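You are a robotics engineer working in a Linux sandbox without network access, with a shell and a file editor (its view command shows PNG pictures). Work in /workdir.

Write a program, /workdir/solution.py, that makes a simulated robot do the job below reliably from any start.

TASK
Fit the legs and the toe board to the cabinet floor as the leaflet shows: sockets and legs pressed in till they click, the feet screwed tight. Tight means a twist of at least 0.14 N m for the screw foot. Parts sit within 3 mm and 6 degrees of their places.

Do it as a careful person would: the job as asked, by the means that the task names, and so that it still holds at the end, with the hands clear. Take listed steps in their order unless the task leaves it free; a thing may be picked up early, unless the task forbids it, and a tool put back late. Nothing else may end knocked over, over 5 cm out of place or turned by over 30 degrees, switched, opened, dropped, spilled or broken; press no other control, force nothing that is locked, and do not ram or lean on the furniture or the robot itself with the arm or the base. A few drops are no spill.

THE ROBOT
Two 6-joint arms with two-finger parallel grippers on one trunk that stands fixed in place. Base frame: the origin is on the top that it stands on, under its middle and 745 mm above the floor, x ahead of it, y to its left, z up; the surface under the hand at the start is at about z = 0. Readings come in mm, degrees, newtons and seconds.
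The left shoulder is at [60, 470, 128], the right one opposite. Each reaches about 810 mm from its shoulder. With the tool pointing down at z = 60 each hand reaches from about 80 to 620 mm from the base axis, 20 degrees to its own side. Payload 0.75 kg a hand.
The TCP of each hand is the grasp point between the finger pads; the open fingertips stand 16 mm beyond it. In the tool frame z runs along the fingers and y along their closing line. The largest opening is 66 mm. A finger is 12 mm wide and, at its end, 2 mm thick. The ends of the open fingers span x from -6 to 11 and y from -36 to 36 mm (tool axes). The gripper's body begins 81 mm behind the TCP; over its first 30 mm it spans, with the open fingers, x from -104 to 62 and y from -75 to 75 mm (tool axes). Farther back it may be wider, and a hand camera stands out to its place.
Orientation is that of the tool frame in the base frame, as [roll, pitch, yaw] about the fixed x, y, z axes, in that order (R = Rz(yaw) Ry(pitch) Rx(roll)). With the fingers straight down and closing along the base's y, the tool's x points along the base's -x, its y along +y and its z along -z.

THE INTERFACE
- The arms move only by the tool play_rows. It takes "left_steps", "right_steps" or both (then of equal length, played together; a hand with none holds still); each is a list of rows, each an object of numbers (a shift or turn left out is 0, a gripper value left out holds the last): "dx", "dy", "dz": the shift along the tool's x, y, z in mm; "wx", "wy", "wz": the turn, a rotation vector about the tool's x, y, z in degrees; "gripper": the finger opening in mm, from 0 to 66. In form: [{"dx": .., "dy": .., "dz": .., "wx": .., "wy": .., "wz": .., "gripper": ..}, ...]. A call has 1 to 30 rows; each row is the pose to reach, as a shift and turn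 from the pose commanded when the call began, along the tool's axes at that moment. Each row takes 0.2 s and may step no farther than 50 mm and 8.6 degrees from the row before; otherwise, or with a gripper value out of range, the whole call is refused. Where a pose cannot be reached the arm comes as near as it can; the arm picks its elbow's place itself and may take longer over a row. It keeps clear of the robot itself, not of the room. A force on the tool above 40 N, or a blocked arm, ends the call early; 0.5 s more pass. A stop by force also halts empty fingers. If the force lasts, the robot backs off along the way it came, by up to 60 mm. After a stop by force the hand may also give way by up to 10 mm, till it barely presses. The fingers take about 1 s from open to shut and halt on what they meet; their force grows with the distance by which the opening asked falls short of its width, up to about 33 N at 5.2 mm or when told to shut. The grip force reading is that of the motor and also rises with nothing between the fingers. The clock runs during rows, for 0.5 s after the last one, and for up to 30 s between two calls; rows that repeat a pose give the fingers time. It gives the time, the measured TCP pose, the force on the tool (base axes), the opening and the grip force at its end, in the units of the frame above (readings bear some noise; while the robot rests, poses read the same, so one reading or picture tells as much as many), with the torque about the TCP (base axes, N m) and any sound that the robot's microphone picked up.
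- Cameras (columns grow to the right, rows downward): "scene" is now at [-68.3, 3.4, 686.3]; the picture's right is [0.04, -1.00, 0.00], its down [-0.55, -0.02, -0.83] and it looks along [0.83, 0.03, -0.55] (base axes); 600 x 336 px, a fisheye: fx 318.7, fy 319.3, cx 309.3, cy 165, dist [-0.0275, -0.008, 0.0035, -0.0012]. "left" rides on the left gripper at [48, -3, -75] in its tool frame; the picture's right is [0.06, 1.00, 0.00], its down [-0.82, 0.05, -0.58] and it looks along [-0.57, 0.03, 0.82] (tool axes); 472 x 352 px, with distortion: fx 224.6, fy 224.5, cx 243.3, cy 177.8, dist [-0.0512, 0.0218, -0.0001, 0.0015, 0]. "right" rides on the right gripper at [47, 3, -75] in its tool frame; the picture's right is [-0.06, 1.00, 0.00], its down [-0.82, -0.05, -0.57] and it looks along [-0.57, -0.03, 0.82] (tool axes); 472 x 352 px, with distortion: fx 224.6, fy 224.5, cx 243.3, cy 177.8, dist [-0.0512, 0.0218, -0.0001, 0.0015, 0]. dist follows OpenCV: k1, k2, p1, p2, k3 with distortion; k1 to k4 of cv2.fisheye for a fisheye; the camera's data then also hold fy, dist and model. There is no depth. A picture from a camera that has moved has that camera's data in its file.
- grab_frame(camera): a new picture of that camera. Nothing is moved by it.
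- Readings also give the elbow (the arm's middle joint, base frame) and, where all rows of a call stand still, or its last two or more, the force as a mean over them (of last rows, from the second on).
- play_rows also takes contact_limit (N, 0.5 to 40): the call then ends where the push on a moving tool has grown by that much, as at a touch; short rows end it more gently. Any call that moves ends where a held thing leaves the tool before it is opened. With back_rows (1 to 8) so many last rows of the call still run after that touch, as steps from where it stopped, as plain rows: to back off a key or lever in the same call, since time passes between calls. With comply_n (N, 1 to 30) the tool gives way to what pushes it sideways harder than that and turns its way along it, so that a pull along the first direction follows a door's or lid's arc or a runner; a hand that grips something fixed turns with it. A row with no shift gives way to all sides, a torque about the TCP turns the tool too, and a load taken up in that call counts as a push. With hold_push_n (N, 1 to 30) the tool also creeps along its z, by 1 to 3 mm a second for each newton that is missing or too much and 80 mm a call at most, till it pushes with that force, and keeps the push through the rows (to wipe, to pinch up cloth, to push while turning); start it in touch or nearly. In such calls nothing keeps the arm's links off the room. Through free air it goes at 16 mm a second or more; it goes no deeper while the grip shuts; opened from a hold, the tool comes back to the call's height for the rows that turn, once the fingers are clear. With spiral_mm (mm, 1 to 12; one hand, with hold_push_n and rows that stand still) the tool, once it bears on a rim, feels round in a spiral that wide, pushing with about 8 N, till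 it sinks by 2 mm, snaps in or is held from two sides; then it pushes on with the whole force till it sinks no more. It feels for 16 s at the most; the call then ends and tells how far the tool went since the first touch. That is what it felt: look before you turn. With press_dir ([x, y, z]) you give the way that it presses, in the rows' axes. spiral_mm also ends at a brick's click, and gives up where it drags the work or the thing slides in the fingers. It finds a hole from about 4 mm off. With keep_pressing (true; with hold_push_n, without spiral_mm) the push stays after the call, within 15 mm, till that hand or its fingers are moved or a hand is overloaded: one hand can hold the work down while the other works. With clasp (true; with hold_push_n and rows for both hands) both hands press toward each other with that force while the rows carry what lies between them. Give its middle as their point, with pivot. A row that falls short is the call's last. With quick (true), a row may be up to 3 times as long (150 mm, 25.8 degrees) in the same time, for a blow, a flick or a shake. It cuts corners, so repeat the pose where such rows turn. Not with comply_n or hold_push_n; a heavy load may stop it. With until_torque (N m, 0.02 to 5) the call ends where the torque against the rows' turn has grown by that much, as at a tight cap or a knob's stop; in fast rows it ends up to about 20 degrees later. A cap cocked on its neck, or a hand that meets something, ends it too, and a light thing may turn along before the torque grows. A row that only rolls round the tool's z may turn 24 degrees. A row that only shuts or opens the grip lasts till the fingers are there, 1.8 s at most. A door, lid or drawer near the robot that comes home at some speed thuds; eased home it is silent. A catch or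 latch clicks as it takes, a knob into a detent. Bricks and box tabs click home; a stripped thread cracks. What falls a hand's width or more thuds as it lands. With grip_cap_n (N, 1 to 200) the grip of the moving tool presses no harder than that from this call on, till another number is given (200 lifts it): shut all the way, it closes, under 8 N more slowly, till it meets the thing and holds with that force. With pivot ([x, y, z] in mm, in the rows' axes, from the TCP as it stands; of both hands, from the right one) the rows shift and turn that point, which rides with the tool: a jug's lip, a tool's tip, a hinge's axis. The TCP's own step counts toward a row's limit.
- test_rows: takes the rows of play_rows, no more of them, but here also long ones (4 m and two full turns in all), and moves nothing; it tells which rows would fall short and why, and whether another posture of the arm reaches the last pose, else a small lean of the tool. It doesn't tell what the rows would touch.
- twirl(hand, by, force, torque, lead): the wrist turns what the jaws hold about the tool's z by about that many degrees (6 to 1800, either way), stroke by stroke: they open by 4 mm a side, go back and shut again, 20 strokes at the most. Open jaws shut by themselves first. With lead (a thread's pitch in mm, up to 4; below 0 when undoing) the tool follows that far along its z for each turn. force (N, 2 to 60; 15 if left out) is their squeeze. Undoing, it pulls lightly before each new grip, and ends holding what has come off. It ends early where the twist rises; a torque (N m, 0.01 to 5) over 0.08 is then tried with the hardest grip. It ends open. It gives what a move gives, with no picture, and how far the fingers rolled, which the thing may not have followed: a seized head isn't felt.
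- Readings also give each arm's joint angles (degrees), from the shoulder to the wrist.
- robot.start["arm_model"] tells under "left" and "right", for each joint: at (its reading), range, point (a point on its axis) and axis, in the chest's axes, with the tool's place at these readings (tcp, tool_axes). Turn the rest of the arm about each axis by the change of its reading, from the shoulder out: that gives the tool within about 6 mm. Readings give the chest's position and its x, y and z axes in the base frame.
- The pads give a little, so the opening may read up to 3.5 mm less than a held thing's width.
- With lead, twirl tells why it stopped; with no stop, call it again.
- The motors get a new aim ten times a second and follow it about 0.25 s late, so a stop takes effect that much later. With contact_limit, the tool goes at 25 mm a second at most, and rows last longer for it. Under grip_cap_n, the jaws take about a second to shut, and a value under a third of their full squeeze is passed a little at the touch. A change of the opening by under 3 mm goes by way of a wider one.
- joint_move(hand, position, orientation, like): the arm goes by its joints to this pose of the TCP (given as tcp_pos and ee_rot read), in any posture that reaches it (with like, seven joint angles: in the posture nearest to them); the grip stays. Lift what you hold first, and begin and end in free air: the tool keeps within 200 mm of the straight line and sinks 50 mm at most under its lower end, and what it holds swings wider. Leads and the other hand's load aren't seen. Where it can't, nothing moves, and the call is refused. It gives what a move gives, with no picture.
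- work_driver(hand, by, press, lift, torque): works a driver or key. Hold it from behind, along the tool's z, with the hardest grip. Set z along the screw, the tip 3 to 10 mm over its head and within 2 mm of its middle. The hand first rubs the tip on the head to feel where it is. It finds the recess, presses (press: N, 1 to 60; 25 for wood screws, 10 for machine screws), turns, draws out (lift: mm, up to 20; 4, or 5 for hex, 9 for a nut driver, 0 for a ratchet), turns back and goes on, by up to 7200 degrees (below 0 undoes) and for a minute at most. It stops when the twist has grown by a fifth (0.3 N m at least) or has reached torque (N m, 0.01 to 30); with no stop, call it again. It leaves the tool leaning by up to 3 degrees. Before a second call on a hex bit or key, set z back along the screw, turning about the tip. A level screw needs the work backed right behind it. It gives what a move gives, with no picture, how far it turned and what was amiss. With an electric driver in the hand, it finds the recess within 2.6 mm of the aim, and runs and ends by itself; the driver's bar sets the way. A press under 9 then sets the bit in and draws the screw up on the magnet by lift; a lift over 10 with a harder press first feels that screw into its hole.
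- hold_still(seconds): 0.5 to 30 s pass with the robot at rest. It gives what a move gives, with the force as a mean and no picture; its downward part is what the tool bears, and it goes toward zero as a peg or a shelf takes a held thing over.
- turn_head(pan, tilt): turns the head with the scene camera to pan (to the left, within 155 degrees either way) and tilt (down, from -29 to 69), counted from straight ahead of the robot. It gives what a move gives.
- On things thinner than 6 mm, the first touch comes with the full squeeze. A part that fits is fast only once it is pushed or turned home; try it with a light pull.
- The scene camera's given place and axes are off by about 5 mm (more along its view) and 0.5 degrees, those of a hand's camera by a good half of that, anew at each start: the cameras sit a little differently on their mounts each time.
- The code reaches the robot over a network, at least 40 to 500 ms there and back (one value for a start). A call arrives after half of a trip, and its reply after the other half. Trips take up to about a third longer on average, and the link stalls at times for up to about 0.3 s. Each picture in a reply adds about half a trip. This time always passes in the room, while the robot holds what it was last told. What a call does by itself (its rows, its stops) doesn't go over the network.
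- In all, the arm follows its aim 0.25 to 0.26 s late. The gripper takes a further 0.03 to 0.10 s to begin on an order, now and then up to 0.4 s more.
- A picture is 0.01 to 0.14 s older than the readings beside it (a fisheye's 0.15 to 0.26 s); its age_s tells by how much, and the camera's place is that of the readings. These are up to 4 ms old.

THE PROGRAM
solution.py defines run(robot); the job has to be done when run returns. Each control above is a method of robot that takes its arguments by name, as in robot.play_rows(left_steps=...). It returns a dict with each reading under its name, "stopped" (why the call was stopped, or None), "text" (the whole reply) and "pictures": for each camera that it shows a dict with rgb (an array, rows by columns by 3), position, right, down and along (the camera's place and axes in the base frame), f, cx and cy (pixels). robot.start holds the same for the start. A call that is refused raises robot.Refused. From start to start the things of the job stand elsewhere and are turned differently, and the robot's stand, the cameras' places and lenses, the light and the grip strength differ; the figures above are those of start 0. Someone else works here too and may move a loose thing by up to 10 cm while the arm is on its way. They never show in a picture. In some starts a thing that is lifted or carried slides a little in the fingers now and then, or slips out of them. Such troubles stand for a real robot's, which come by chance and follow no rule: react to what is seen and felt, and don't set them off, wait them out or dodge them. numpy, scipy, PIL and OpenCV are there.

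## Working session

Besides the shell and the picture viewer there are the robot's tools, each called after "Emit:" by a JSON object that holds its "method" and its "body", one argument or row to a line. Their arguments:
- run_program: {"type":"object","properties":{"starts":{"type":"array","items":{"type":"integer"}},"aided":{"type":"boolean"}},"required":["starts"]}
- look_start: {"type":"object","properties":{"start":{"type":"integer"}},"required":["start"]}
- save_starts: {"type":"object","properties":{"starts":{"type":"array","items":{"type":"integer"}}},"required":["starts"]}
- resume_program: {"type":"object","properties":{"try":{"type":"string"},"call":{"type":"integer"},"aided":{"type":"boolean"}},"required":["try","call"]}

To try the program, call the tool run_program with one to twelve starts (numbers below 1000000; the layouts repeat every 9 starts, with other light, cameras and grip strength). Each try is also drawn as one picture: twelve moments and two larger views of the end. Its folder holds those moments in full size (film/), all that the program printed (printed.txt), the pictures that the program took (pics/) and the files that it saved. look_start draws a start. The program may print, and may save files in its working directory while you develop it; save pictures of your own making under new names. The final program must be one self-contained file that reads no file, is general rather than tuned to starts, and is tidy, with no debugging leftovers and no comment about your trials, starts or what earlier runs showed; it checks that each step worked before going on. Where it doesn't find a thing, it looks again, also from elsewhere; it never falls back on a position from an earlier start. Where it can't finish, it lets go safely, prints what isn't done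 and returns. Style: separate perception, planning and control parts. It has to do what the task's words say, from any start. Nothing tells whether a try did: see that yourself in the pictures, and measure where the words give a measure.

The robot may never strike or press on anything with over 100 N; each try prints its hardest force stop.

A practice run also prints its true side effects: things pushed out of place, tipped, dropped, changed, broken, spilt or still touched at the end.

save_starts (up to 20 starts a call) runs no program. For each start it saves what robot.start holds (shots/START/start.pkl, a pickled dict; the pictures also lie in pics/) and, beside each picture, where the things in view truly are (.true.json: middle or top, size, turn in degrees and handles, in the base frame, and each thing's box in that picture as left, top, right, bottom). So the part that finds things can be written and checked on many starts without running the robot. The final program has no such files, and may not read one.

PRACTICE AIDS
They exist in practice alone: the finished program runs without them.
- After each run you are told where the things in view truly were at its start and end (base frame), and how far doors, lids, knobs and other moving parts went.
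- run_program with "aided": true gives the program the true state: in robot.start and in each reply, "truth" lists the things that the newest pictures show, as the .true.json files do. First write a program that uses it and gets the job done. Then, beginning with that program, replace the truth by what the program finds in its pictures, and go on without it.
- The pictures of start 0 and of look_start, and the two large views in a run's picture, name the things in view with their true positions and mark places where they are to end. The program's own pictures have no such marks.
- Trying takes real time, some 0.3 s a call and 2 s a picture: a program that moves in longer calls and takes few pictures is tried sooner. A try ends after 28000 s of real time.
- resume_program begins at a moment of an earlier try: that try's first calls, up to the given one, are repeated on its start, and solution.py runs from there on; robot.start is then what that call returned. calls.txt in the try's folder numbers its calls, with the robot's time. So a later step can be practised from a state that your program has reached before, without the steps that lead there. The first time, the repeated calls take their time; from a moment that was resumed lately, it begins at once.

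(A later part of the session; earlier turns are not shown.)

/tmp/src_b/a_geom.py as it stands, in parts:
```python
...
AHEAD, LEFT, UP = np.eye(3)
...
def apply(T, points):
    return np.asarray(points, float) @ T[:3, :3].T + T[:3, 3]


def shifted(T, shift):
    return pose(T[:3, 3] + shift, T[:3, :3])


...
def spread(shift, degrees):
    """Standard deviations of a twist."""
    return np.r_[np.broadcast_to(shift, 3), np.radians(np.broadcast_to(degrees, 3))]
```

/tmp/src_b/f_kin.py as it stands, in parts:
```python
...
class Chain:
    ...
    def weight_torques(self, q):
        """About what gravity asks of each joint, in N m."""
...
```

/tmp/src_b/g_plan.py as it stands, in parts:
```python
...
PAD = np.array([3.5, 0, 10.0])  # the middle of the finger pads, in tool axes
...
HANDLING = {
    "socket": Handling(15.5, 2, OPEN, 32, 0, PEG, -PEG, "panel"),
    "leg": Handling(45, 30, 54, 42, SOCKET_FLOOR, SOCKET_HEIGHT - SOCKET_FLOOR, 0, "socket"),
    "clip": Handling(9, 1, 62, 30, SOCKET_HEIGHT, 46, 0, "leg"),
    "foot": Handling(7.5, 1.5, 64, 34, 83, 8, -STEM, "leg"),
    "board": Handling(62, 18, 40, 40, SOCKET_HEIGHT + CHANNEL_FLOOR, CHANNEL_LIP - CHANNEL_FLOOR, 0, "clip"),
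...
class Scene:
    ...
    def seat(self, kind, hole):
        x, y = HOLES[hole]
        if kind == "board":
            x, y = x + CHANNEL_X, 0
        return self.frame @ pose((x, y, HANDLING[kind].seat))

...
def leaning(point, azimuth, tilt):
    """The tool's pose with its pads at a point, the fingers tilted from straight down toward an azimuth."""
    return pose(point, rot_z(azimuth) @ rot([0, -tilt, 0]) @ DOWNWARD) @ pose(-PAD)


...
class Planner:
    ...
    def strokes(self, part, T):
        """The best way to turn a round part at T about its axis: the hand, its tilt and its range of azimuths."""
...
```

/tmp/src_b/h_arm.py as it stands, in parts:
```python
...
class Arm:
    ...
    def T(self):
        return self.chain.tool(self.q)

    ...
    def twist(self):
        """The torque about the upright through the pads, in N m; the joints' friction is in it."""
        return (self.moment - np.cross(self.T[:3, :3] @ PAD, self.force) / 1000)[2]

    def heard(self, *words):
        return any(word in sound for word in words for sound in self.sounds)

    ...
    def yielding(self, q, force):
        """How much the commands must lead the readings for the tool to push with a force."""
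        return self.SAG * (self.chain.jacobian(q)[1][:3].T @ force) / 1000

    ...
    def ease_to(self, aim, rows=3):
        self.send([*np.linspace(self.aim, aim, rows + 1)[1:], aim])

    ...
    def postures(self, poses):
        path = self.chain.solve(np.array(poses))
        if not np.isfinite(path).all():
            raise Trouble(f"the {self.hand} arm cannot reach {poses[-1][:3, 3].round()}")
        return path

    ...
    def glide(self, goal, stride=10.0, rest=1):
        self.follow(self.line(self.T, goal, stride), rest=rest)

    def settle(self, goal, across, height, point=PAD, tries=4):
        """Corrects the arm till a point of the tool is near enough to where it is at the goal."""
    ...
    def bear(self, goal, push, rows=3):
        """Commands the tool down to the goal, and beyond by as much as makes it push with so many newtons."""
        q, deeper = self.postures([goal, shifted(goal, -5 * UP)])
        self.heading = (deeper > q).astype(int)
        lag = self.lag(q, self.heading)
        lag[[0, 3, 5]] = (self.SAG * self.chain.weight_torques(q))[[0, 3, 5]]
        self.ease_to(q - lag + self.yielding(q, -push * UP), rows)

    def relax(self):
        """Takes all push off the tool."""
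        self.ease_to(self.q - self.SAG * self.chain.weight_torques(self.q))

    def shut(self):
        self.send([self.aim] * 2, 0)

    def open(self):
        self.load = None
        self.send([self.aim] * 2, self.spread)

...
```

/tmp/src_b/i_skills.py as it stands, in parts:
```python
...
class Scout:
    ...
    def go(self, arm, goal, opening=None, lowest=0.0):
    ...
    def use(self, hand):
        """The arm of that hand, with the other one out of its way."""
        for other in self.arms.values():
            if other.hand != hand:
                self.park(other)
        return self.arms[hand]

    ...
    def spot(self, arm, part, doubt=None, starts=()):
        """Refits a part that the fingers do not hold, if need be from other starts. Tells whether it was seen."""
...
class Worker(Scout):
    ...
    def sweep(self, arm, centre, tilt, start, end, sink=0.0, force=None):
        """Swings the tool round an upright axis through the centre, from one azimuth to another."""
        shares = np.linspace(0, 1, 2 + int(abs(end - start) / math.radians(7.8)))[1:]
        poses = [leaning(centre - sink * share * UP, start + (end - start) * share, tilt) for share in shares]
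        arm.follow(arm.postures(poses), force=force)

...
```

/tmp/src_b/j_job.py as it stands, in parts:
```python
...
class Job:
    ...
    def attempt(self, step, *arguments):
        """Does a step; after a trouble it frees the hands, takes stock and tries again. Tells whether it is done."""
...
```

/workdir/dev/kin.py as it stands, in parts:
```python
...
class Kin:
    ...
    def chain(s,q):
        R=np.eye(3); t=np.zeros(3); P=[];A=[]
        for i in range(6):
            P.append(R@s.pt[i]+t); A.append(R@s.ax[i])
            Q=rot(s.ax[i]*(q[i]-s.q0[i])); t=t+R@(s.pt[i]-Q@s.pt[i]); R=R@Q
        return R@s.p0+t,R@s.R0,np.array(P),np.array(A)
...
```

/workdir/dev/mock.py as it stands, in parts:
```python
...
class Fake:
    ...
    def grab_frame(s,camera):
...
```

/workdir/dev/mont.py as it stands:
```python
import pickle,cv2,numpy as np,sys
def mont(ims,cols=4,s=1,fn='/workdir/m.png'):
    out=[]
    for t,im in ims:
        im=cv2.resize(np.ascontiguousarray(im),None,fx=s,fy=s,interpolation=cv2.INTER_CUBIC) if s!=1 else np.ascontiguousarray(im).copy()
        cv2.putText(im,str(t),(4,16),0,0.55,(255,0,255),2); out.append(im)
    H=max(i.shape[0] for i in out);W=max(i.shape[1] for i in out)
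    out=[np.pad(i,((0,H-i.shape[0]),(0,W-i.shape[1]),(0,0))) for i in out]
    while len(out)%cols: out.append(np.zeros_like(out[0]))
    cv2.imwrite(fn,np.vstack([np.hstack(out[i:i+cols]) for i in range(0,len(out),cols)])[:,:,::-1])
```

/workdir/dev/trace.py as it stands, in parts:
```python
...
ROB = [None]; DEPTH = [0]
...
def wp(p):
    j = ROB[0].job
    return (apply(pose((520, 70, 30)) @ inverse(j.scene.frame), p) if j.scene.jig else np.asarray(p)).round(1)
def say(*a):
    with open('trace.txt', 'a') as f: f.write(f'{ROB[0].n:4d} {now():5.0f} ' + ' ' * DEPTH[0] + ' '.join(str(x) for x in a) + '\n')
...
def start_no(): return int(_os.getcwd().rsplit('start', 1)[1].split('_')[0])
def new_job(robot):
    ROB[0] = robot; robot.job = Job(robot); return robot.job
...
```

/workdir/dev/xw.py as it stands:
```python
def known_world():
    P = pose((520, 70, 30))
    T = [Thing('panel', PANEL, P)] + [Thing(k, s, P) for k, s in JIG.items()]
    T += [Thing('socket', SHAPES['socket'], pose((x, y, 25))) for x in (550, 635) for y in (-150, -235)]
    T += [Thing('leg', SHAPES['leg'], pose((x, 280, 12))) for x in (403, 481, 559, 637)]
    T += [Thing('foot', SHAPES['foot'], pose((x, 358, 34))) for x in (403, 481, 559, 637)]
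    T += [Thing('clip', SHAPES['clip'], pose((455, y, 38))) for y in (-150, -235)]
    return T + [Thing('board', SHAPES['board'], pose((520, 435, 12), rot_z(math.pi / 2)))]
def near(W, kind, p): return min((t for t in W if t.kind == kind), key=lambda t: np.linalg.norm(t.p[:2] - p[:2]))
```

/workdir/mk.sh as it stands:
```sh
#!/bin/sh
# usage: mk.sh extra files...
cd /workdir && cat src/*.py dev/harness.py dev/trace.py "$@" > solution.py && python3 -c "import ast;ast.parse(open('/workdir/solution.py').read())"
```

```bash
cd /workdir; python3 - <<'E'
import pickle,glob,collections
cnt=collections.Counter()
for f in sorted(glob.glob('/workdir/runs/*/log.pkl')):
    try: L=pickle.load(open(f,'rb'))
    except Exception as e: print(f,'ERR'); continue
    ev=[]
    for n,name,k,r in L:
        if name!='state' and isinstance(r,dict) and r.get('heard'):
            cnt[str(r['heard'])]+=1
            if 'pop' in str(r['heard']) or 'crack' in str(r['heard']): ev.append((n,r['time_s'],r['heard']))
    if ev: print(f.split('/')[3],ev)
print(cnt)
E
ls runs | wc -l; grep -h -i "side effect\|pushed\|tipped\|dropped\|changed\|broken" runs/017_start287/*.txt runs/017_start302/*.txt | head; ls runs/017_start287 | grep -v fit_ | head -40
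```

```text
62
calls.txt
film
film.png
log.pkl
pics
printed.txt
solution.py
state_118.pkl
state_135.pkl
state_156.pkl
state_173.pkl
state_189.pkl
state_205.pkl
state_242.pkl
state_264.pkl
state_283.pkl
state_395.pkl
state_436.pkl
state_454.pkl
state_522.pkl
state_538.pkl
state_60.pkl
state_610.pkl
state_625.pkl
state_679.pkl
state_682.pkl
state_697.pkl
state_721.pkl
state_723.pkl
state_725.pkl
state_727.pkl
state_729.pkl
state_747.pkl
state_98.pkl
trace.txtTraceback (most recent call last):
  File "<stdin>", line 7, in <module>
ValueError: not enough values to unpack (expected 4, got 2)
```

```bash
cd /workdir; for r in 326 357 368 337; do echo == $r; grep "!!\|DROPPED\|  now\|HOPELESS\|====" runs/017_start$r/trace.txt | cut -c1-210 | head -40; done
```

```text
== 326
  27    47 fit ==== socket 3
  51    82 fit ==== leg 3
  70   118 fit ==== foot 3
  79   135   DROPPED foot [504.4 240.2 174.9] []
  80   135      now [([637.0, 358.0, 32.0], 90.0, 0), ([559.0, 358.0, 32.0], 90.0, 0), ([482.0, 358.0, 32.0], 95.0, 0), ([405.0, 315.0, 37.0], 48.0, 149)]
  80   135  !! put_in Trouble dropped on purpose
  90   156 fit ==== foot 3
  97   174  !! put_down Trouble the left arm stopped in row 8 (left hand): the held thing left the tool; the commanded pose is now the measured one
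 107   195 fit ==== foot 3
 111   209  !! take_hold Trouble the foot is not to be seen at [427. 312.  34.]
 120   234 fit ==== foot 3
 161   315 fit ==== socket 0
 195   372 fit ==== leg 0
 211   395 fit ==== foot 0
 219   410  !! put_in Trouble the left arm stopped in row 8 (left hand): the held thing left the tool; the commanded pose is now the measured one
 229   431 fit ==== foot 0
 229   431  HOPELESS ['foot [603.3 258.6  31.5] lean [ 30.7 -35.5] z0.57']
 244   462 fit ==== socket 1
 265   495 fit ==== leg 1
 285   528 fit ==== foot 1
 300   552 fit ==== socket 2
 336   619 fit ==== leg 2
 352   642 fit ==== foot 2
 360   658   DROPPED foot [604.8 174.2 158.9] ['thud']
 361   658      now [([633.0, 368.0, -728.0], 102.0, 180), ([474.0, 176.0, 111.0], 31.0, 0), ([474.0, -34.0, 111.0], 34.0, 0), ([605.0, -34.0, 111.0], 34.0, 1)]
 361   658  !! put_in Trouble dropped on purpose
 419   803 fit ==== foot 2
 419   803 !! fit Trouble no foot can be brought to its place
 477   953 fit ==== foot 2
 477   953 !! fit Trouble no foot can be brought to its place
 529  1072 fit ==== foot 2
 529  1072 !! fit Trouble no foot can be brought to its place
 584  1211 fit ==== foot 2
 584  1211 !! fit Trouble no foot can be brought to its place
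 642  1362 fit ==== foot 2
 642  1362 !! fit Trouble no foot can be brought to its place
 694  1481 fit ==== foot 2
 694  1481 !! fit Trouble no foot can be brought to its place
== 357
  71   178 fit ==== socket 2
 109   263 fit ==== leg 2
 118   282   DROPPED leg [604.2 171.   95.7] []
 119   282      now [([670.0, 318.0, 28.0], 141.0, 91), ([582.0, 301.0, 28.0], -28.0, 90), ([481.0, 280.0, 46.0], 90.0, 0), ([403.0, 280.0, 46.0], 90.0, 0)]
 119   282  !! put_in Trouble dropped on purpose
 158   406 fit ==== leg 2
 167   426   DROPPED leg [605.9 174.3  70.7] []
 168   426      now [([670.0, 318.0, 28.0], 141.0, 91), ([582.0, 301.0, 28.0], -28.0, 90), ([481.0, 280.0, 46.0], 90.0, 0), ([594.0, 187.0, 92.0], 92.0, 8)]
 168   426  !! put_in Trouble dropped on purpose
 179   448  !! put_down Trouble the leg is not to be seen at [460.  98.  30.]
 216   569 fit ==== leg 2
 218   575  !! take_hold Trouble the leg is not to be seen at [425. 116.  46.]
 251   675 fit ==== leg 2
 262   701   DROPPED leg [540.2 159.8 301.5] ['thud']
 263   701      now [([671.0, 318.0, 28.0], 141.0, 91), ([582.0, 301.0, 28.0], -28.0, 90), ([481.0, 280.0, 46.0], 90.0, 0), ([482.0, 138.0, 64.0], 90.0, 0)]
 263   701  !! put_in Trouble dropped on purpose
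 310   833 fit ==== leg 2
 329   873 fit ==== socket 1
 351   918 fit ==== leg 1
 351   918  HOPELESS ['leg [648.7 292.   28. ] lean [36.5 44.2] z-0.00', 'leg [563.7 271.7  28. ] lean [29.1 49.4] z0.00']
 391  1009 fit ==== socket 0
 419  1064 fit ==== leg 0
 419  1064 !! fit Trouble no leg can be brought to its place
 451  1176 fit ==== leg 0
 451  1176 !! fit Trouble no leg can be brought to its place
 471  1232 fit ==== leg 0
 471  1232 !! fit Trouble no leg can be brought to its place
 491  1296 fit ==== leg 0
 491  1296 !! fit Trouble no leg can be brought to its place
 521  1401 fit ==== leg 0
 521  1401 !! fit Trouble no leg can be brought to its place
 541  1458 fit ==== leg 0
 541  1458 !! fit Trouble no leg can be brought to its place
== 368
  27    54 fit ==== socket 2
  62   122 fit ==== leg 2
  82   154 fit ==== foot 2
  91   172   DROPPED foot [621.7 225.1 156.3] []
  92   172      now [([638.0, 278.0, 89.0], 65.0, 0), ([559.0, 358.0, 32.0], 90.0, 0), ([481.0, 358.0, 32.0], 90.0, 0), ([403.0, 358.0, 32.0], 90.0, 0)]
  92   172  !! put_in Trouble dropped on purpose
 109   213 fit ==== foot 2
 109   213  HOPELESS ['foot [687.7 233.4  31.9] lean [-47.    6.3] z0.56']
 126   248 fit ==== socket 1
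 147   287 fit ==== leg 1
 167   328 fit ==== foot 1
 192   374   DROPPED foot [475.1 -35.6 131.5] ['pop']
 193   374      now [([474.0, -35.0, 112.0], 61.0, 0), ([605.0, 175.0, 112.0], 50.0, 1), ([481.0, 358.0, 32.0], 90.0, 0), ([475.0, -36.0, 146.0], -3.0, 0)]
 193   374  !! put_in Trouble dropped on purpose
 210   412 fit ==== foot 1
 221   429 fit ==== socket 0
 254   493 fit ==== leg 0
 271   520 fit ==== foot 0
 286   548 fit ==== socket 3
 308   587 fit ==== leg 3
 345   662 fit ==== foot 3
 356   690   DROPPED foot [497.7 190.7 218.7] ['thud']
 357   690      now [([474.0, -35.0, 111.0], 60.0, 0), ([605.0, 175.0, 112.0], 50.0, 0), ([567.0, 269.0, 29.0], 114.0, 180), ([474.0, 176.0, 111.0], 27.0, 1)]
 357   690  !! put_in Trouble dropped on purpose
 367   714 fit ==== foot 3
 367   714  HOPELESS ['foot [566.9 269.5  26.2] lean [0. 0.] z-1.00']
 367   714 !! fit Trouble no foot can be brought to its place
 372   741 fit ==== foot 3
 372   741 !! fit Trouble no foot can be brought to its place
 375   754 fit ==== foot 3
 375   754 !! fit Trouble no foot can be brought to its place
 378   765 fit ==== foot 3
 378   765 !! fit Trouble no foot can be brought to its place
 381   778 fit ==== foot 3
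 381   778 !! fit Trouble no foot can be brought to its place
 384   790 fit ==== foot 3
 384   790 !! fit Trouble no foot can be brought to its place
 387   802 fit ==== foot 3
 387   802 !! fit Trouble no foot can be brought to its place
 390   815 fit ==== foot 3
== 337
  27    53 fit ==== socket 1
  45    82 fit ==== leg 1
  63   118 fit ==== clip 1
  73   140   DROPPED clip [ 478.1 -175.5  164.6] ['thud']
  74   140      now [([439.0, -150.0, 31.0], 90.0, 0), ([445.0, -194.0, 31.0], -11.0, 90)]
  74   140  !! put_in Trouble dropped on purpose
  84   168 fit ==== clip 1
  84   168  HOPELESS ['clip [ 461.7 -190.7   35.1] lean [10.2 56.4] yaw -10.6 z0.01']
  84   168 !! fit Trouble no clip can be brought to its place
  89   191 fit ==== clip 1
  89   191 !! fit Trouble no clip can be brought to its place
  92   200 fit ==== clip 1
  92   200 !! fit Trouble no clip can be brought to its place
  95   210 fit ==== clip 1
  95   210 !! fit Trouble no clip can be brought to its place
  98   220 fit ==== clip 1
  98   220 !! fit Trouble no clip can be brought to its place
 101   230 fit ==== clip 1
 101   230 !! fit Trouble no clip can be brought to its place
 104   240 fit ==== clip 1
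 104   240 !! fit Trouble no clip can be brought to its place
 107   250 fit ==== clip 1
 107   250 !! fit Trouble no clip can be brought to its place
 110   260 fit ==== socket 0
 144   324 fit ==== leg 0
 161   351 fit ==== clip 0
 161   351 !! fit Trouble no clip can be brought to its place
 166   367 fit ==== clip 0
 166   367 !! fit Trouble no clip can be brought to its place
 169   377 fit ==== clip 0
 169   377 !! fit Trouble no clip can be brought to its place
 172   387 fit ==== clip 0
 172   387 !! fit Trouble no clip can be brought to its place
 175   397 fit ==== clip 0
 175   397 !! fit Trouble no clip can be brought to its place
 178   406 fit ==== clip 0
 178   406 !! fit Trouble no clip can be brought to its place
 181   417 fit ==== clip 0
 181   417 !! fit Trouble no clip can be brought to its place
 184   428 fit ==== clip 0
```

```bash
cd /workdir; python3 - <<'E'
import pickle,glob,collections
cnt=collections.Counter()
for f in sorted(glob.glob('/workdir/runs/*/log.pkl')):
    try: L=pickle.load(open(f,'rb'))
    except Exception as e: print(f,'ERR'); continue
    ev=[]; 
    for e in L:
        r=e[-1]; n=e[0]
        if isinstance(r,dict) and r.get('heard'):
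            cnt[str(r['heard'])]+=1
            if 'pop' in str(r['heard']) or 'crack' in str(r['heard']): ev.append((n,r['time_s'],r['heard']))
        if isinstance(r,dict) and r.get('stopped') and 'left the tool' in str(r['stopped']): ev.append((n,r['time_s'],'SLIP',r['stopped'][:30]))
    last=[e[-1]['time_s'] for e in L if isinstance(e[-1],dict) and 'time_s' in e[-1]]
    print(f.split('/')[3],last[-1] if last else 0,ev)
print(cnt)
E
```

```text
003_start0 0 []
004_start0 0 []
005_start0 0 []
005_start3 0 []
006_start0 0 []
006_start5 0 []
006_start7 0 []
007_start0 149.5 []
008_start0 194.2 []
009_start0 141.4 []
010_start0 380.1 []
010_start1 236.5 []
010_start2 153.3 []
010_start3 216.0 []
010_start4 22.8 []
010_start6 95.3 []
011_start0 199.1 []
012_start1 364.6 []
013_start0 5.0 []
013_start1 5.1 []
013_start15 4.7 []
013_start16 5.7 []
013_start17 4.8 []
013_start2 6.0 []
013_start23 4.9 []
013_start3 6.7 []
013_start4 4.7 []
013_start5 4.8 []
013_start7 5.2 []
013_start8 5.8 []
014_start0 402.3 []
014_start1 344.4 []
014_start2 486.4 []
014_start5 166.7 [(94, 166.7, 'SLIP', 'stopped in row 15 (left hand):')]
014_start6 53.6 []
014_start8 417.4 []
015_start1 414.4 []
016_start112 623.9 [(280, 490.6, 'pop'), (280, 490.6, 'SLIP', 'stopped in row 22 (left hand):'), (282, 493.8, 'pop')]
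016_start123 620.3 []
016_start127 323.8 []
016_start137 408.6 []
016_start151 370.2 []
016_start156 623.2 []
016_start167 364.6 []
016_start177 620.8 []
016_start188 621.2 []
016_start190 450.6 []
016_start205 368.0 []
016_start99 497.5 []
017_start276 617.5 [(248, 447.9, 'SLIP', 'stopped in row 7 (left hand): ')]
017_start287 1389.1 [(357, 635.0, 'pop')]
017_start291 885.8 [(48, 95.6, 'SLIP', 'stopped in row 5 (left hand): ')]
017_start302 1757.0 [(479, 941.3, 'pop')]
017_start306 400.7 []
017_start316 406.0 []
017_start326 1506.7 [(97, 174.0, 'SLIP', 'stopped in row 8 (left hand): '), (219, 409.6, 'SLIP', 'stopped in row 8 (left hand): ')]
017_start337 438.7 []
017_start349 398.4 []
017_start357 1502.1 []
017_start368 815.3 [(181, 359.1, 'pop')]
017_start369 352.1 []
Counter({'snap': 135, 'pop': 5, 'thud': 4})
```

```bash
cd /workdir; python3 - <<'E'
import re,collections
c=collections.defaultdict(lambda:[0,0,[]])
for l in open('/tmp/hope.txt'):
    m=re.match(r'(\d+) (\w+) (\d) (\(.*?\)) (\[.*?\]) (.*)',l)
    if not m: continue
    e=c[m[2],m[4]]; e[0]+=1
    if 'HOPE' in m[6]: e[1]+=1; e[2].append((int(m[1]),int(m[3]),re.sub(r'\s+',' ',m[5])))
for k in sorted(c): print(k,c[k][0],c[k][1],c[k][2])
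E
cat dev/lib.py; cat dev/harness.py | head -80
```

```text
('clip', '(-90, 0)') 11 0 []
('clip', '(0, -90)') 4 2 [(114, 0, '[516. 73. 52.]'), (198, 0, '[404. -8. 52.]')]
('clip', '(0, 90)') 11 10 [(14, 0, '[430. 128. 52.]'), (30, 0, '[491. 89. 52.]'), (42, 0, '[509. 31. 52.]'), (50, 1, '[405. -25. 52.]'), (82, 1, '[ 394. -212. 34.]'), (98, 0, '[432. -60. 52.]'), (110, 1, '[ 461. -149. 64.]'), (118, 0, '[490. 41. 52.]'), (138, 1, '[ 467. -238. 64.]'), (170, 1, '[612. 29. 52.]')]
('clip', '(180, 0)') 10 5 [(54, 0, '[486. 119. 49.]'), (70, 1, '[ 476. -303. 31.]'), (74, 0, '[440. 20. 49.]'), (130, 1, '[ 478. -296. 31.]'), (194, 1, '[ 384. -116. 31.]')]
('clip', '(25, 0)') 14 1 [(2, 1, '[516. -10. 40.]')]
('foot', '(0, 0)') 13 0 []
('foot', '(180, 0)') 14 1 [(199, 1, '[479. 302. 29.]')]
('foot', '(55, 0)') 9 0 []
('foot', '(90, 0)') 14 1 [(123, 3, '[560. 148. 54.]')]
('leg', '(0, 0)') 12 0 []
('leg', '(180, 0)') 26 0 []
('leg', '(90, 0)') 12 1 [(177, 2, '[597. 295. 28.]')]
('socket', '(0, 0)') 12 0 []
('socket', '(102, 0)') 10 1 [(128, 3, '[669. -47. 37.]')]
('socket', '(180, 0)') 14 0 []
('socket', '(30, 0)') 14 0 []
import sys,pickle,time,glob
sys.path.insert(0,'/workdir/dev')
for f in sorted(glob.glob('/workdir/src/*.py'))+['/workdir/dev/harness.py','/workdir/dev/xw.py']:
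    exec(compile(open(f).read(),f,'exec'))
from mont import mont
def toolT(r,h): return pose(r[h+'_tcp_pos'],Rotation.from_euler('xyz',r[h+'_ee_rot'],degrees=True).as_matrix())


# ---- development harness ----
import pickle as _pk, os as _os, sys as _sys, traceback as _tb, time as _tm
np.set_printoptions(precision=2, suppress=True, linewidth=220)
class TimeUp(Exception): pass
class Rec:
    def __init__(s, robot):
        s._r = robot; s.start = robot.start; s.Refused = robot.Refused; s.log = []; s.n = 0; s.truth = None; s.t = 0; s.job = None; s.spy = 0; s.limit = 1e9
    def __getattr__(s, name):
        if name.startswith('_'): raise AttributeError(name)
        f = getattr(s._r, name)
        def call(**k):
            if s.t > s.limit: raise TimeUp()
            s.n += 1
            r = f(**k)
            s.t = r.get('time_s', s.t)
            if 'truth' in r and r['truth']: s.truth = r['truth']
            s.log.append((s.n, name, k, {a: b for a, b in r.items() if a != 'text' or r.get('stopped') or r.get('heard')}))
            return r
        return call
    def __getstate__(s): return {}
class _P(_pk.Pickler):
    def persistent_id(s, o):
        if isinstance(o, Rec): return 'robot'
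        if isinstance(o, type) and globals().get(o.__name__) is o and o.__name__ not in ('Rotation',): return 'class:' + o.__name__
        for tab in ('SHAPES', 'JIG'):
            for k, v in globals()[tab].items():
                if o is v: return tab + ':' + k
        if o is PANEL: return 'class:PANEL'
class _U(_pk.Unpickler):
    def persistent_load(s, i):
        if i == 'robot': return s.robot
        a, b = i.split(':')
        return globals()[b] if a == 'class' else globals()[a][b]
def checkpoint(robot, obj, tag=''):
    if callable(getattr(obj, "__dict__", {}).get("prepare")): return
    with open(f'state_{robot.n}.pkl', 'wb') as f: _P(f).dump((robot.n, obj))
def restore(robot, fn):
    with open(fn, 'rb') as f:
        u = _U(f); u.robot = robot; robot.n, obj = u.load()
    return obj
def draw(v, fit, s=2, gam=0.8):
    im = cv2.resize((255 * (np.clip(v.rgb, 0, 255) / 255) ** gam).astype(np.uint8), None, fx=s, fy=s, interpolation=cv2.INTER_CUBIC)
    cs, _ = cv2.findContours(cv2.resize(v.mask.astype(np.uint8), None, fx=s, fy=s), cv2.RETR_LIST, cv2.CHAIN_APPROX_SIMPLE); cv2.drawContours(im, cs, -1, (0, 255, 255), 1)
    for f in (fit if isinstance(fit, list) else [fit]):
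        if f is None or f.edges is None or len(f.edges.owner) == 0: continue
        uv, n = f.edges.in_picture(f.view)
        for p, m in zip(uv, f.matched):
            cv2.circle(im, tuple(int(c) for c in np.round(((p + 0.5) * s - 0.5) * 16)), 20, (0, 255, 0) if m > 0.3 else (255, 0, 0), -1, cv2.LINE_AA, 4)
    return np.ascontiguousarray(im[::-1, ::-1]) if not v.fisheye else im
def shot(robot, fit, tag=''):
    cv2.imwrite(f'fit_{robot.n:04d}{tag}.jpg', draw(fit.view, fit)[:, :, ::-1], [1, 92])
def tw(t): return np.r_[t[:3], np.degrees(t[3:])].round(2)
def run(robot):
    rec = Rec(robot)
    try:
        main(rec)
    except TimeUp:
        print('time up')
    except Exception:
        print(_tb.format_exc()[-900:])
    finally:
        print('cpu', round(_tm.process_time()), 'time', rec.t, 'calls', rec.n)
        with open('log.pkl', 'wb') as f: _pk.dump(rec.log, f)
```

```bash
cd /workdir; cat > dev/x12.py <<'E'


def probe(arm, label):
    r = ROB[0]; r.grab_frame(camera='scene')
    c = wp(apply(arm.T, PAD))
    d = [(t['name'].split()[-1][:3], t['centre'], t['yaw'], t['tilt']) for t in r.truth if np.hypot(*(np.array(t['centre']) - c)[:2]) < 25 or 'floor' in t['name'] or 'panel' in t['name']]
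    say(label, 'pad', c, 'F', arm.force, 'M', arm.moment, arm.sounds, d)
def force_at(arm, G, force):
    q = arm.postures([G])[0]
    arm.ease_to(q - arm.SAG * arm.chain.weight_torques(q) + arm.yielding(q, np.array(force, float)), 4)
def reclick(arm, G):
    arm.sounds = []
    for push in (8, 26):
        arm.bear(G, push); probe(arm, f'press only {push}')
    for h in (2, 4, 7, 11, 16):
        if arm.heard('snap'): break
        arm.relax(); force_at(arm, shifted(G, h * UP), (0, 0, 2)); probe(arm, f'lift {h}')
        for push in (3, 8, 14, 26):
            arm.bear(G, push)
            if arm.heard('snap'): break
        probe(arm, f'pressed {push}')
    arm.relax(); probe(arm, 'after reclick')
def main(robot):
    job = new_job(robot); robot.spy = 1; robot.limit = 520
    n = start_no() // 9 - 45; w = job.worker
    job.attempt(job.prepare)
    hole = 1 if n % 2 == 0 else 0
    foot = n >= 6
    for k in ('socket', 'leg'): job.attempt(job.fit, k, hole)
    if foot: job.attempt(job.tighten, 'foot', hole)
    kind = 'foot' if foot else 'leg'
    part = job.scene.fitted[kind, hole]; seat = job.scene.seat(kind, hole)
    hand, tilt, start, end = job.planner.strokes(part, part.T)
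    arm = w.use(hand); centre = apply(part.T, HANDLING[kind].pinch * UP); az = (start + end) / 2
    if tilt < 0.1 and not foot: az = 0.0
    G = leaning(centre, az, tilt)
    w.go(arm, shifted(G, 35 * UP), 60); w.spot(arm, part, spread(1, (1, 1, 0))); centre = apply(part.T, HANDLING[kind].pinch * UP); G = leaning(centre, az, tilt)
    arm.glide(G, 6); arm.settle(G, 1.3, 1.8); arm.shut(); arm.sounds = []; G = arm.T; probe(arm, f'gripped {hand} {np.degrees([tilt, az])}')
    side = 1 if hole == 0 else -1
    tests = {0: [('side', (-1, 0), 4), ('pull',)], 1: [('side', (0, -side), 4), ('twist',)], 2: [('pull',), ('side', (0, side), 20)], 3: [('twist',), ('side', (-1, 0), 20)],
             4: [('side', (0, side), 4), ('side', (-1, 0), 20)], 5: [('side', (0, -side), 20), ('pull',)]}[n % 6]
    for test in tests:
        arm.sounds = []
        try:
            if test[0] == 'pull':
                for f in (3, 5, 7, 9, 12, 16):
                    force_at(arm, G, (0, 0, f)); probe(arm, f'pull {f}')
                    if arm.heard('pop') or arm.T[2, 3] > G[2, 3] + 8: break
            elif test[0] == 'side':
                for f in (4, 7, 10, 13, 16, 20, 24):
                    force_at(arm, G, (f * test[1][0], f * test[1][1], -test[2])); probe(arm, f'side {test} {f}')
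                    if arm.heard('pop') or np.linalg.norm((arm.T - G)[:3, 3]) > 9: break
            else:
                for i, push in enumerate((2, 12, 22, 32)):
                    a, b = (az, az - 0.7) if foot or i % 2 == 0 else (az - 0.7, az)
                    if foot and i:
                        arm.relax(); arm.open(); w.sweep(arm, centre, tilt, az - 0.7, az); arm.settle(G, 1.5, 2); arm.shut()
                    arm.bear(leaning(centre, a, tilt), push)
                    w.sweep(arm, centre, tilt, a, b, 0, -push * UP); probe(arm, f'twist {push} {arm.twist():.2f}')
                    if arm.heard('pop'): break
                G = leaning(centre, b, tilt)
        except Trouble as e:
            say('trouble', e)
        popped = arm.heard('pop')
        arm.relax(); probe(arm, 'relaxed')
        if popped or arm.heard('pop'): reclick(arm, G)
        else: arm.bear(G, 8); arm.relax()
    arm.open(); arm.glide(shifted(G, 35 * UP)); probe(arm, 'end')
E
./mk.sh dev/x12.py; cat dev/mock.py | head -60
```

```text
"""usage: mock.py extra.py start [slip spec]; runs in /tmp/mock/000_startN"""
import sys,os,pickle,glob,time
d=f'/tmp/mock/000_start{sys.argv[2]}'; os.makedirs(d,exist_ok=True); [os.remove(f) for f in glob.glob(d+'/*')]
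for f in sorted(glob.glob('/workdir/src/*.py'))+['/workdir/dev/harness.py','/workdir/dev/trace.py','/workdir/dev/xw.py',sys.argv[1]]:
    exec(compile(open(f).read(),f,'exec'))
os.chdir(d)
NAMES={'socket':'leg socket','leg':'cabinet leg','foot':'screw foot','clip':'toe clip','board':'short toe board'}
class Fake:
    class Refused(Exception): pass
    def __init__(s,seed,events):
        s.start=pickle.load(open('/workdir/shots/0/start.pkl','rb')); s.rng=np.random.default_rng(seed); s.t=0; s.events=events; s.carry=0
        s.W=known_world()+[Thing('easel',SHAPES['easel'],pose((177,{6:187,8:172}.get(seed%9,25),0)))]
        s.a={h:Arm(s,h) for h in ('left','right')}; s.true={h:Chain(s.start,h) for h in s.a}; s.held={h:None for h in s.a}; s.fixed=set()
        for h,a in s.a.items(): s.true[h].errors=s.rng.normal(size=18)*Chain.FIRST_DOUBT*np.r_[np.ones(12)*0.5,np.zeros(6)]
        s.head=(2.1,33.5); s.start['pictures']={k:dict(v) for k,v in s.start['pictures'].items()}
    def reply(s,stopped=None,heard=None):
        r={'stopped':stopped,'time_s':s.t,'text':''}
        if heard: r['heard']=heard
        for h,a in s.a.items():
            T=a.chain.links(a.q)[0]
            r.update({h+'_grip_width':round(a.opening,1),h+'_wrist_force':[0,0,0],h+'_moment':[0,0,0.15*bool(s.held[h] and getattr(s.held[h][0],'down',0)>=8.5)],h+'_tcp_pos':T[:3,3].round(1).tolist(),
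              h+'_ee_rot':Rotation.from_matrix(T[:3,:3]).as_euler('xyz',degrees=True).round(1).tolist(),h+'_joint angles':np.insert(np.degrees(a.q*a.signs),2,0).round(1).tolist()})
        return r
    def floor(s,th):
        """lowest origin z, and whether that is a seat"""
        for hx,hy in HOLES:
            c=np.array([520+hx+(CHANNEL_X if th.kind=='board' else 0),70+(0 if th.kind=='board' else hy)]); H=HANDLING[th.kind]; s.c=c; off=np.linalg.norm(th.p[:2]-c)
            if off<2.5 or off<8 and th.p[2]<30+H.seat+H.entry-3 or th in s.fixed and off<60: return 30+H.seat-getattr(th,'down',0),True
            if off<10: return 30+H.seat+H.entry,False
        top,i=tops_under(s.W[:8],th.p[None,:2]); nest=NESTS.get(th.kind,('',0))
        return top[0]+(nest[1] if s.W[i[0]].kind==nest[0] and th.T[2,2]>0.95 else stand_height(th.kind,th.T[:3,:3])),False
    def drop(s,h,rest=None,shift=(0,0),yaw=0):
        th=s.held[h][0]; s.held[h]=None
        if rest is not None:
            th.T=pose(th.p+[*shift,0],attitude(rest,yaw)); top=tops_under(s.W[:8],th.middle[None,:2])[0][0]; th.T[2,3]=top+stand_height(th.kind,th.T[:3,:3]); return
        z,seat=s.floor(th)
        if th.T[2,2]>0.97: th.T=pose(th.p,swing(th.T[:3,2],UP)@th.T[:3,:3])
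        th.T[2,3]=z
        if seat: s.fixed.add(th)
        elif th.kind=='clip' and th.T[2,2]>0.99: th.T=th.T@TIPPING['clip']
    def play_rows(s,**k):
        h='left' if 'left_steps' in k else 'right'; a=s.a[h]; rows=k[h+'_steps']; O=a.chain.links(a.aim)[0]; heard=None; prev=O; assert 0<len(rows)<=30
        for n,r in enumerate(rows):
            T=O@pose([r['dx'],r['dy'],r['dz']],rot(np.radians([r['wx'],r['wy'],r['wz']]))); g=gap(T,prev); prev=T
            if np.linalg.norm(g[:3])>50 or np.degrees(np.linalg.norm(g[3:]))>8.6: raise s.Refused('row too long')
            a.aim=a.chain.solve(T); assert np.isfinite(a.aim).all(); s.t+=0.2
            load=a.chain.weight_torques(a.aim); play=(a.PLAY+a.PLAY_UNDER_LOAD*np.abs(load))*s.rng.uniform(0.8,1.2,6); eq=a.aim+a.SAG*load
            a.q=np.clip(a.q,eq-play,eq+play); tool=s.true[h].tool(a.q)
            if s.held[h]:
                th,H=s.held[h]; old=th.T; th.T=tool@H; z,seat=s.floor(th)
                if th in s.fixed and th.kind=='foot':
                    th.down=min(8.5,getattr(th,'down',0)-wrap(yaw_of(th.T)-yaw_of(old))/2/math.pi*2.83); th.T[2,3]=113-th.down
                    a.q=s.true[h].solve(th.T@inverse(H))
                elif th.p[2]<z:
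                    if seat and z-th.p[2]>8 and th.kind in('socket','leg') and th not in s.fixed: heard='snap'; s.fixed.add(th)
                    a.q=s.true[h].solve(shifted(tool,(z-th.p[2])*UP)); th.T[2,3]=z
                if seat and th.kind!='board' and th.p[2]<30+HANDLING[th.kind].seat+HANDLING[th.kind].entry-3:
                    d=np.r_[s.c-th.p[:2],0]; d*=max(0,1-0.7/(1e-9+np.linalg.norm(d))); th.T=pose(th.p+d,swing(th.T[:3,2],UP)@th.T[:3,:3]); a.q=s.true[h].solve(th.T@inverse(H))
                    if th.kind=='foot' and abs(yaw_of(th.T)-yaw_of(old))>0.01 and getattr(th,'down',0)>=8.5:
                        for c in s.W:
```

```bash
cd /workdir/dev; export OMP_NUM_THREADS=1 OPENBLAS_NUM_THREADS=1; sed -n 60,100p mock.py | cut -c1-220; (timeout 300 python3 mock.py /workdir/dev/x12.py 432 | tail -8 | cut -c1-200) & (timeout 300 python3 mock.py /workdir/dev/x12.py 459 | tail -8| cut -c1-200); wait; tail -8 /tmp/mock/000_start432/trace.txt | cut -c1-250; tail -8 /tmp/mock/000_start459/trace.txt | cut -c1-250
```

```text
                        for c in s.W:
                            if c.kind=='clip' and np.linalg.norm(c.p[:2]-th.p[:2])<5: c.T=c.T@pose(R=rot_z(-0.04))
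                ev=s.events.get(s.carry)
                if ev and np.linalg.norm(th.p-s.origin)>ev[0]:
                    del s.events[s.carry]
                    if ev[1]=='slide': s.held[h]=(th,nudged(H,np.array(ev[2])))
                    else: s.drop(h,*ev[1:]); a.opening=0; a.aim=a.q.copy(); print('DROPPED',th.kind,th.p); return s.reply('the held thing left the tool')
                others=[t for t in s.W if t is not th]; tool=s.true[h].tool(a.q)
            else: others=s.W
            m,rad=arm_balls(s.true[h],a.q,a.opening); c=clearance(m,rad,others)
            if c<-2 and not getattr(s,'warned',0)>s.t-3: print('   COLLISION',h,round(float(c),1),[t.kind for t in others if clearance(m,rad,[t])<-2],tool[:3,3]); s.warned=s.t
            if 'gripper' in r:
                if r['gripper']<5 and not s.held[h]:
                    ys=np.linspace(-33,33,67); width=lambda t:(t.distance(apply(tool,PAD+ys[:,None]*LEFT))<0.5).sum()
                    c=sorted([t for t in s.W[8:-1] if t.distance(apply(tool,PAD))<1],key=lambda t:-width(t)); a.opening=0; s.t+=1
                    if c:
                        th=c[0]; H=inverse(tool)@th.T; ys=np.linspace(-33,33,67); ins=ys[th.distance(apply(tool,PAD+ys[:,None]*LEFT))<0.5]; H[1,3]-=ins.mean(); s.held[h]=(th,H); a.opening=np.ptp(ins)-1; s.origin=th.p.cop
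                elif r['gripper']>=5:
                    if s.held[h]: s.drop(h); s.t+=1
                    a.opening=r['gripper']
        s.t+=0.8; return s.reply(heard=heard)
    def joint_move(s,hand,position,orientation,like):
        a=s.a[hand]; a.aim=a.chain.solve(pose(position,Rotation.from_euler('xyz',orientation,degrees=True).as_matrix())); s.t+=1; return s.reply()
    def turn_head(s,pan,tilt): s.head=(pan,tilt); s.t+=1; return s.reply()
    def hold_still(s,seconds): s.t+=seconds; return s.reply()
    def grab_frame(s,camera):
        p=dict(s.start['pictures'][camera]); s.t+=0.4
        if camera=='scene':
            R=rot_z(math.radians(s.head[0]))@rot([0,math.radians(s.head[1]),0])@np.array([[0,0,1],[-1,0,0],[0,-1,0.]]); C=pose(p['position'],R); true=nudged(C,np.r_[3,-4,2,0.005,-0.006,0.004])
        else: a=s.a[camera]; C=a.chain.links(a.q)[0]@a.read_mount; true=s.true[camera].tool(a.q)@a.read_mount
        p.update(position=C[:3,3],right=C[:3,0],down=C[:3,1],along=C[:3,2]); v=View(p); v.T=true
        k=1 if camera=='scene' else 2; u,w=np.meshgrid(np.arange(0,v.width,k)+(k-1)/2,np.arange(0,v.height,k)+(k-1)/2)
        _,c,i=cast(s.W,true[:3,3],v.rays(np.stack([u,w],-1))); c[i<0]=(110,85,60); im=cv2.resize(c.reshape(*u.shape,3),(v.width,v.height))
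        if camera!='scene':
            for pts,_ in finger_lines(a.opening,slice(None)): cv2.fillPoly(im,[np.round(v.pixels(apply(inverse(a.read_mount),pts))*16).astype(np.int32)],(46,45,46),cv2.LINE_AA,4)
        p['rgb']=np.clip(im+s.rng.normal(size=im.shape)*2,0,255).astype(np.uint8)
        return {'pictures':{camera:p},'truth':[dict(name=NAMES[t.kind],centre=t.middle.round().tolist(),yaw=round(math.degrees(yaw_of(t.T))),tilt=round(math.degrees(lean_of(t.T)))) for t in s.W[8:-1]]}
F=Fake(int(sys.argv[2]),eval(sys.argv[3]) if len(sys.argv)>3 else {})
run(F)
print('END',[(t.kind[:2],*t.p.round().astype(int).tolist()) for t in F.W[8:-1]])
cpu 15 time 186.9999999999995 calls 116
END [('so', 550, -150, 25), ('so', 474, 175, 30), ('so', 635, -150, 25), ('so', 635, -235, 25), ('le', 403, 280, 12), ('le', 474, 175, 34), ('le', 559, 280, 12), ('le', 637, 280, 12), ('fo', 403, 358,
cpu 17 time 368.7999999999938 calls 187
END [('so', 550, -150, 25), ('so', 475, -36, 30), ('so', 635, -150, 25), ('so', 635, -235, 25), ('le', 403, 280, 12), ('le', 481, 280, 12), ('le', 559, 280, 12), ('le', 475, -34, 34), ('fo', 403, 358,
 101   169 side ('side', (-1, 0), 20) 10 pad [474.3 175.2  78. ] F [0 0 0] M [0. 0. 0.] [] [('soc', [474.0, 175.0, 38.0], 50, 0), ('leg', [474.0, 175.0, 68.0], -11, 0)]
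 103   171 side ('side', (-1, 0), 20) 13 pad [474.3 175.1  78. ] F [0 0 0] M [0. 0. 0.] [] [('soc', [474.0, 175.0, 38.0], 50, 0), ('leg', [474.0, 175.0, 68.0], -11, 0)]
 105   173 side ('side', (-1, 0), 20) 16 pad [474.3 175.1  78. ] F [0 0 0] M [0. 0. 0.] [] [('soc', [474.0, 175.0, 38.0], 50, 0), ('leg', [474.0, 175.0, 68.0], -11, 0)]
 107   175 side ('side', (-1, 0), 20) 20 pad [474.3 175.1  78. ] F [0 0 0] M [0. 0. 0.] [] [('soc', [474.0, 175.0, 38.0], 50, 0), ('leg', [474.0, 175.0, 68.0], -11, 0)]
 109   177 side ('side', (-1, 0), 20) 24 pad [474.3 175.   78. ] F [0 0 0] M [0. 0. 0.] [] [('soc', [474.0, 175.0, 38.0], 50, 0), ('leg', [474.0, 175.0, 68.0], -11, 0)]
 111   179 relaxed pad [474.4 174.9  78. ] F [0 0 0] M [0. 0. 0.] [] [('soc', [474.0, 175.0, 38.0], 50, 0), ('leg', [474.0, 175.0, 68.0], -11, 0)]
 112   181 bear> 8 miss [-0.1  0.1 -0.9] z 0.0 F [0 0 0] w 31.0 []
 116   187 end pad [474.5 175.6 112.7] F [0 0 0] M [0. 0. 0.] [] [('soc', [474.0, 175.0, 38.0], 50, 0), ('leg', [474.0, 175.0, 68.0], -10, 0)]
 172   350 pull 5 pad [475.5 -34.7 112.9] F [0 0 0] M [0.   0.   0.15] [] [('soc', [475.0, -36.0, 38.0], 40, 0), ('leg', [475.0, -34.0, 68.0], -40, 0), ('foo', [475.0, -34.0, 102.0], 158, 0)]
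 174   353 pull 7 pad [475.5 -34.7 112.9] F [0 0 0] M [0.   0.   0.15] [] [('soc', [475.0, -36.0, 38.0], 40, 0), ('leg', [475.0, -34.0, 68.0], -40, 0), ('foo', [475.0, -34.0, 102.0], 158, 0)]
 176   355 pull 9 pad [475.5 -34.7 112.9] F [0 0 0] M [0.   0.   0.15] [] [('soc', [475.0, -36.0, 38.0], 40, 0), ('leg', [475.0, -34.0, 68.0], -40, 0), ('foo', [475.0, -34.0, 102.0], 158, 0)]
 178   357 pull 12 pad [475.5 -34.7 112.9] F [0 0 0] M [0.   0.   0.15] [] [('soc', [475.0, -36.0, 38.0], 40, 0), ('leg', [475.0, -34.0, 68.0], -40, 0), ('foo', [475.0, -34.0, 102.0], 158, 0)]
 180   359 pull 16 pad [475.5 -34.7 112.9] F [0 0 0] M [0.   0.   0.15] [] [('soc', [475.0, -36.0, 38.0], 40, 0), ('leg', [475.0, -34.0, 68.0], -40, 0), ('foo', [475.0, -34.0, 102.0], 158, 0)]
 182   361 relaxed pad [475.5 -34.7 112.9] F [0 0 0] M [0.   0.   0.15] [] [('soc', [475.0, -36.0, 38.0], 40, 0), ('leg', [475.0, -34.0, 68.0], -40, 0), ('foo', [475.0, -34.0, 102.0], 158, 0)]
 183   363 bear> 8 miss [ 0.2 -0.7 -0. ] z 0.0 F [0 0 0] w 47.0 []
 187   369 end pad [474.3 -35.2 147.3] F [0 0 0] M [0. 0. 0.] [] [('soc', [475.0, -36.0, 38.0], 40, 0), ('leg', [475.0, -34.0, 68.0], -40, 0), ('foo', [475.0, -36.0, 102.0], 158, 0)]
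```

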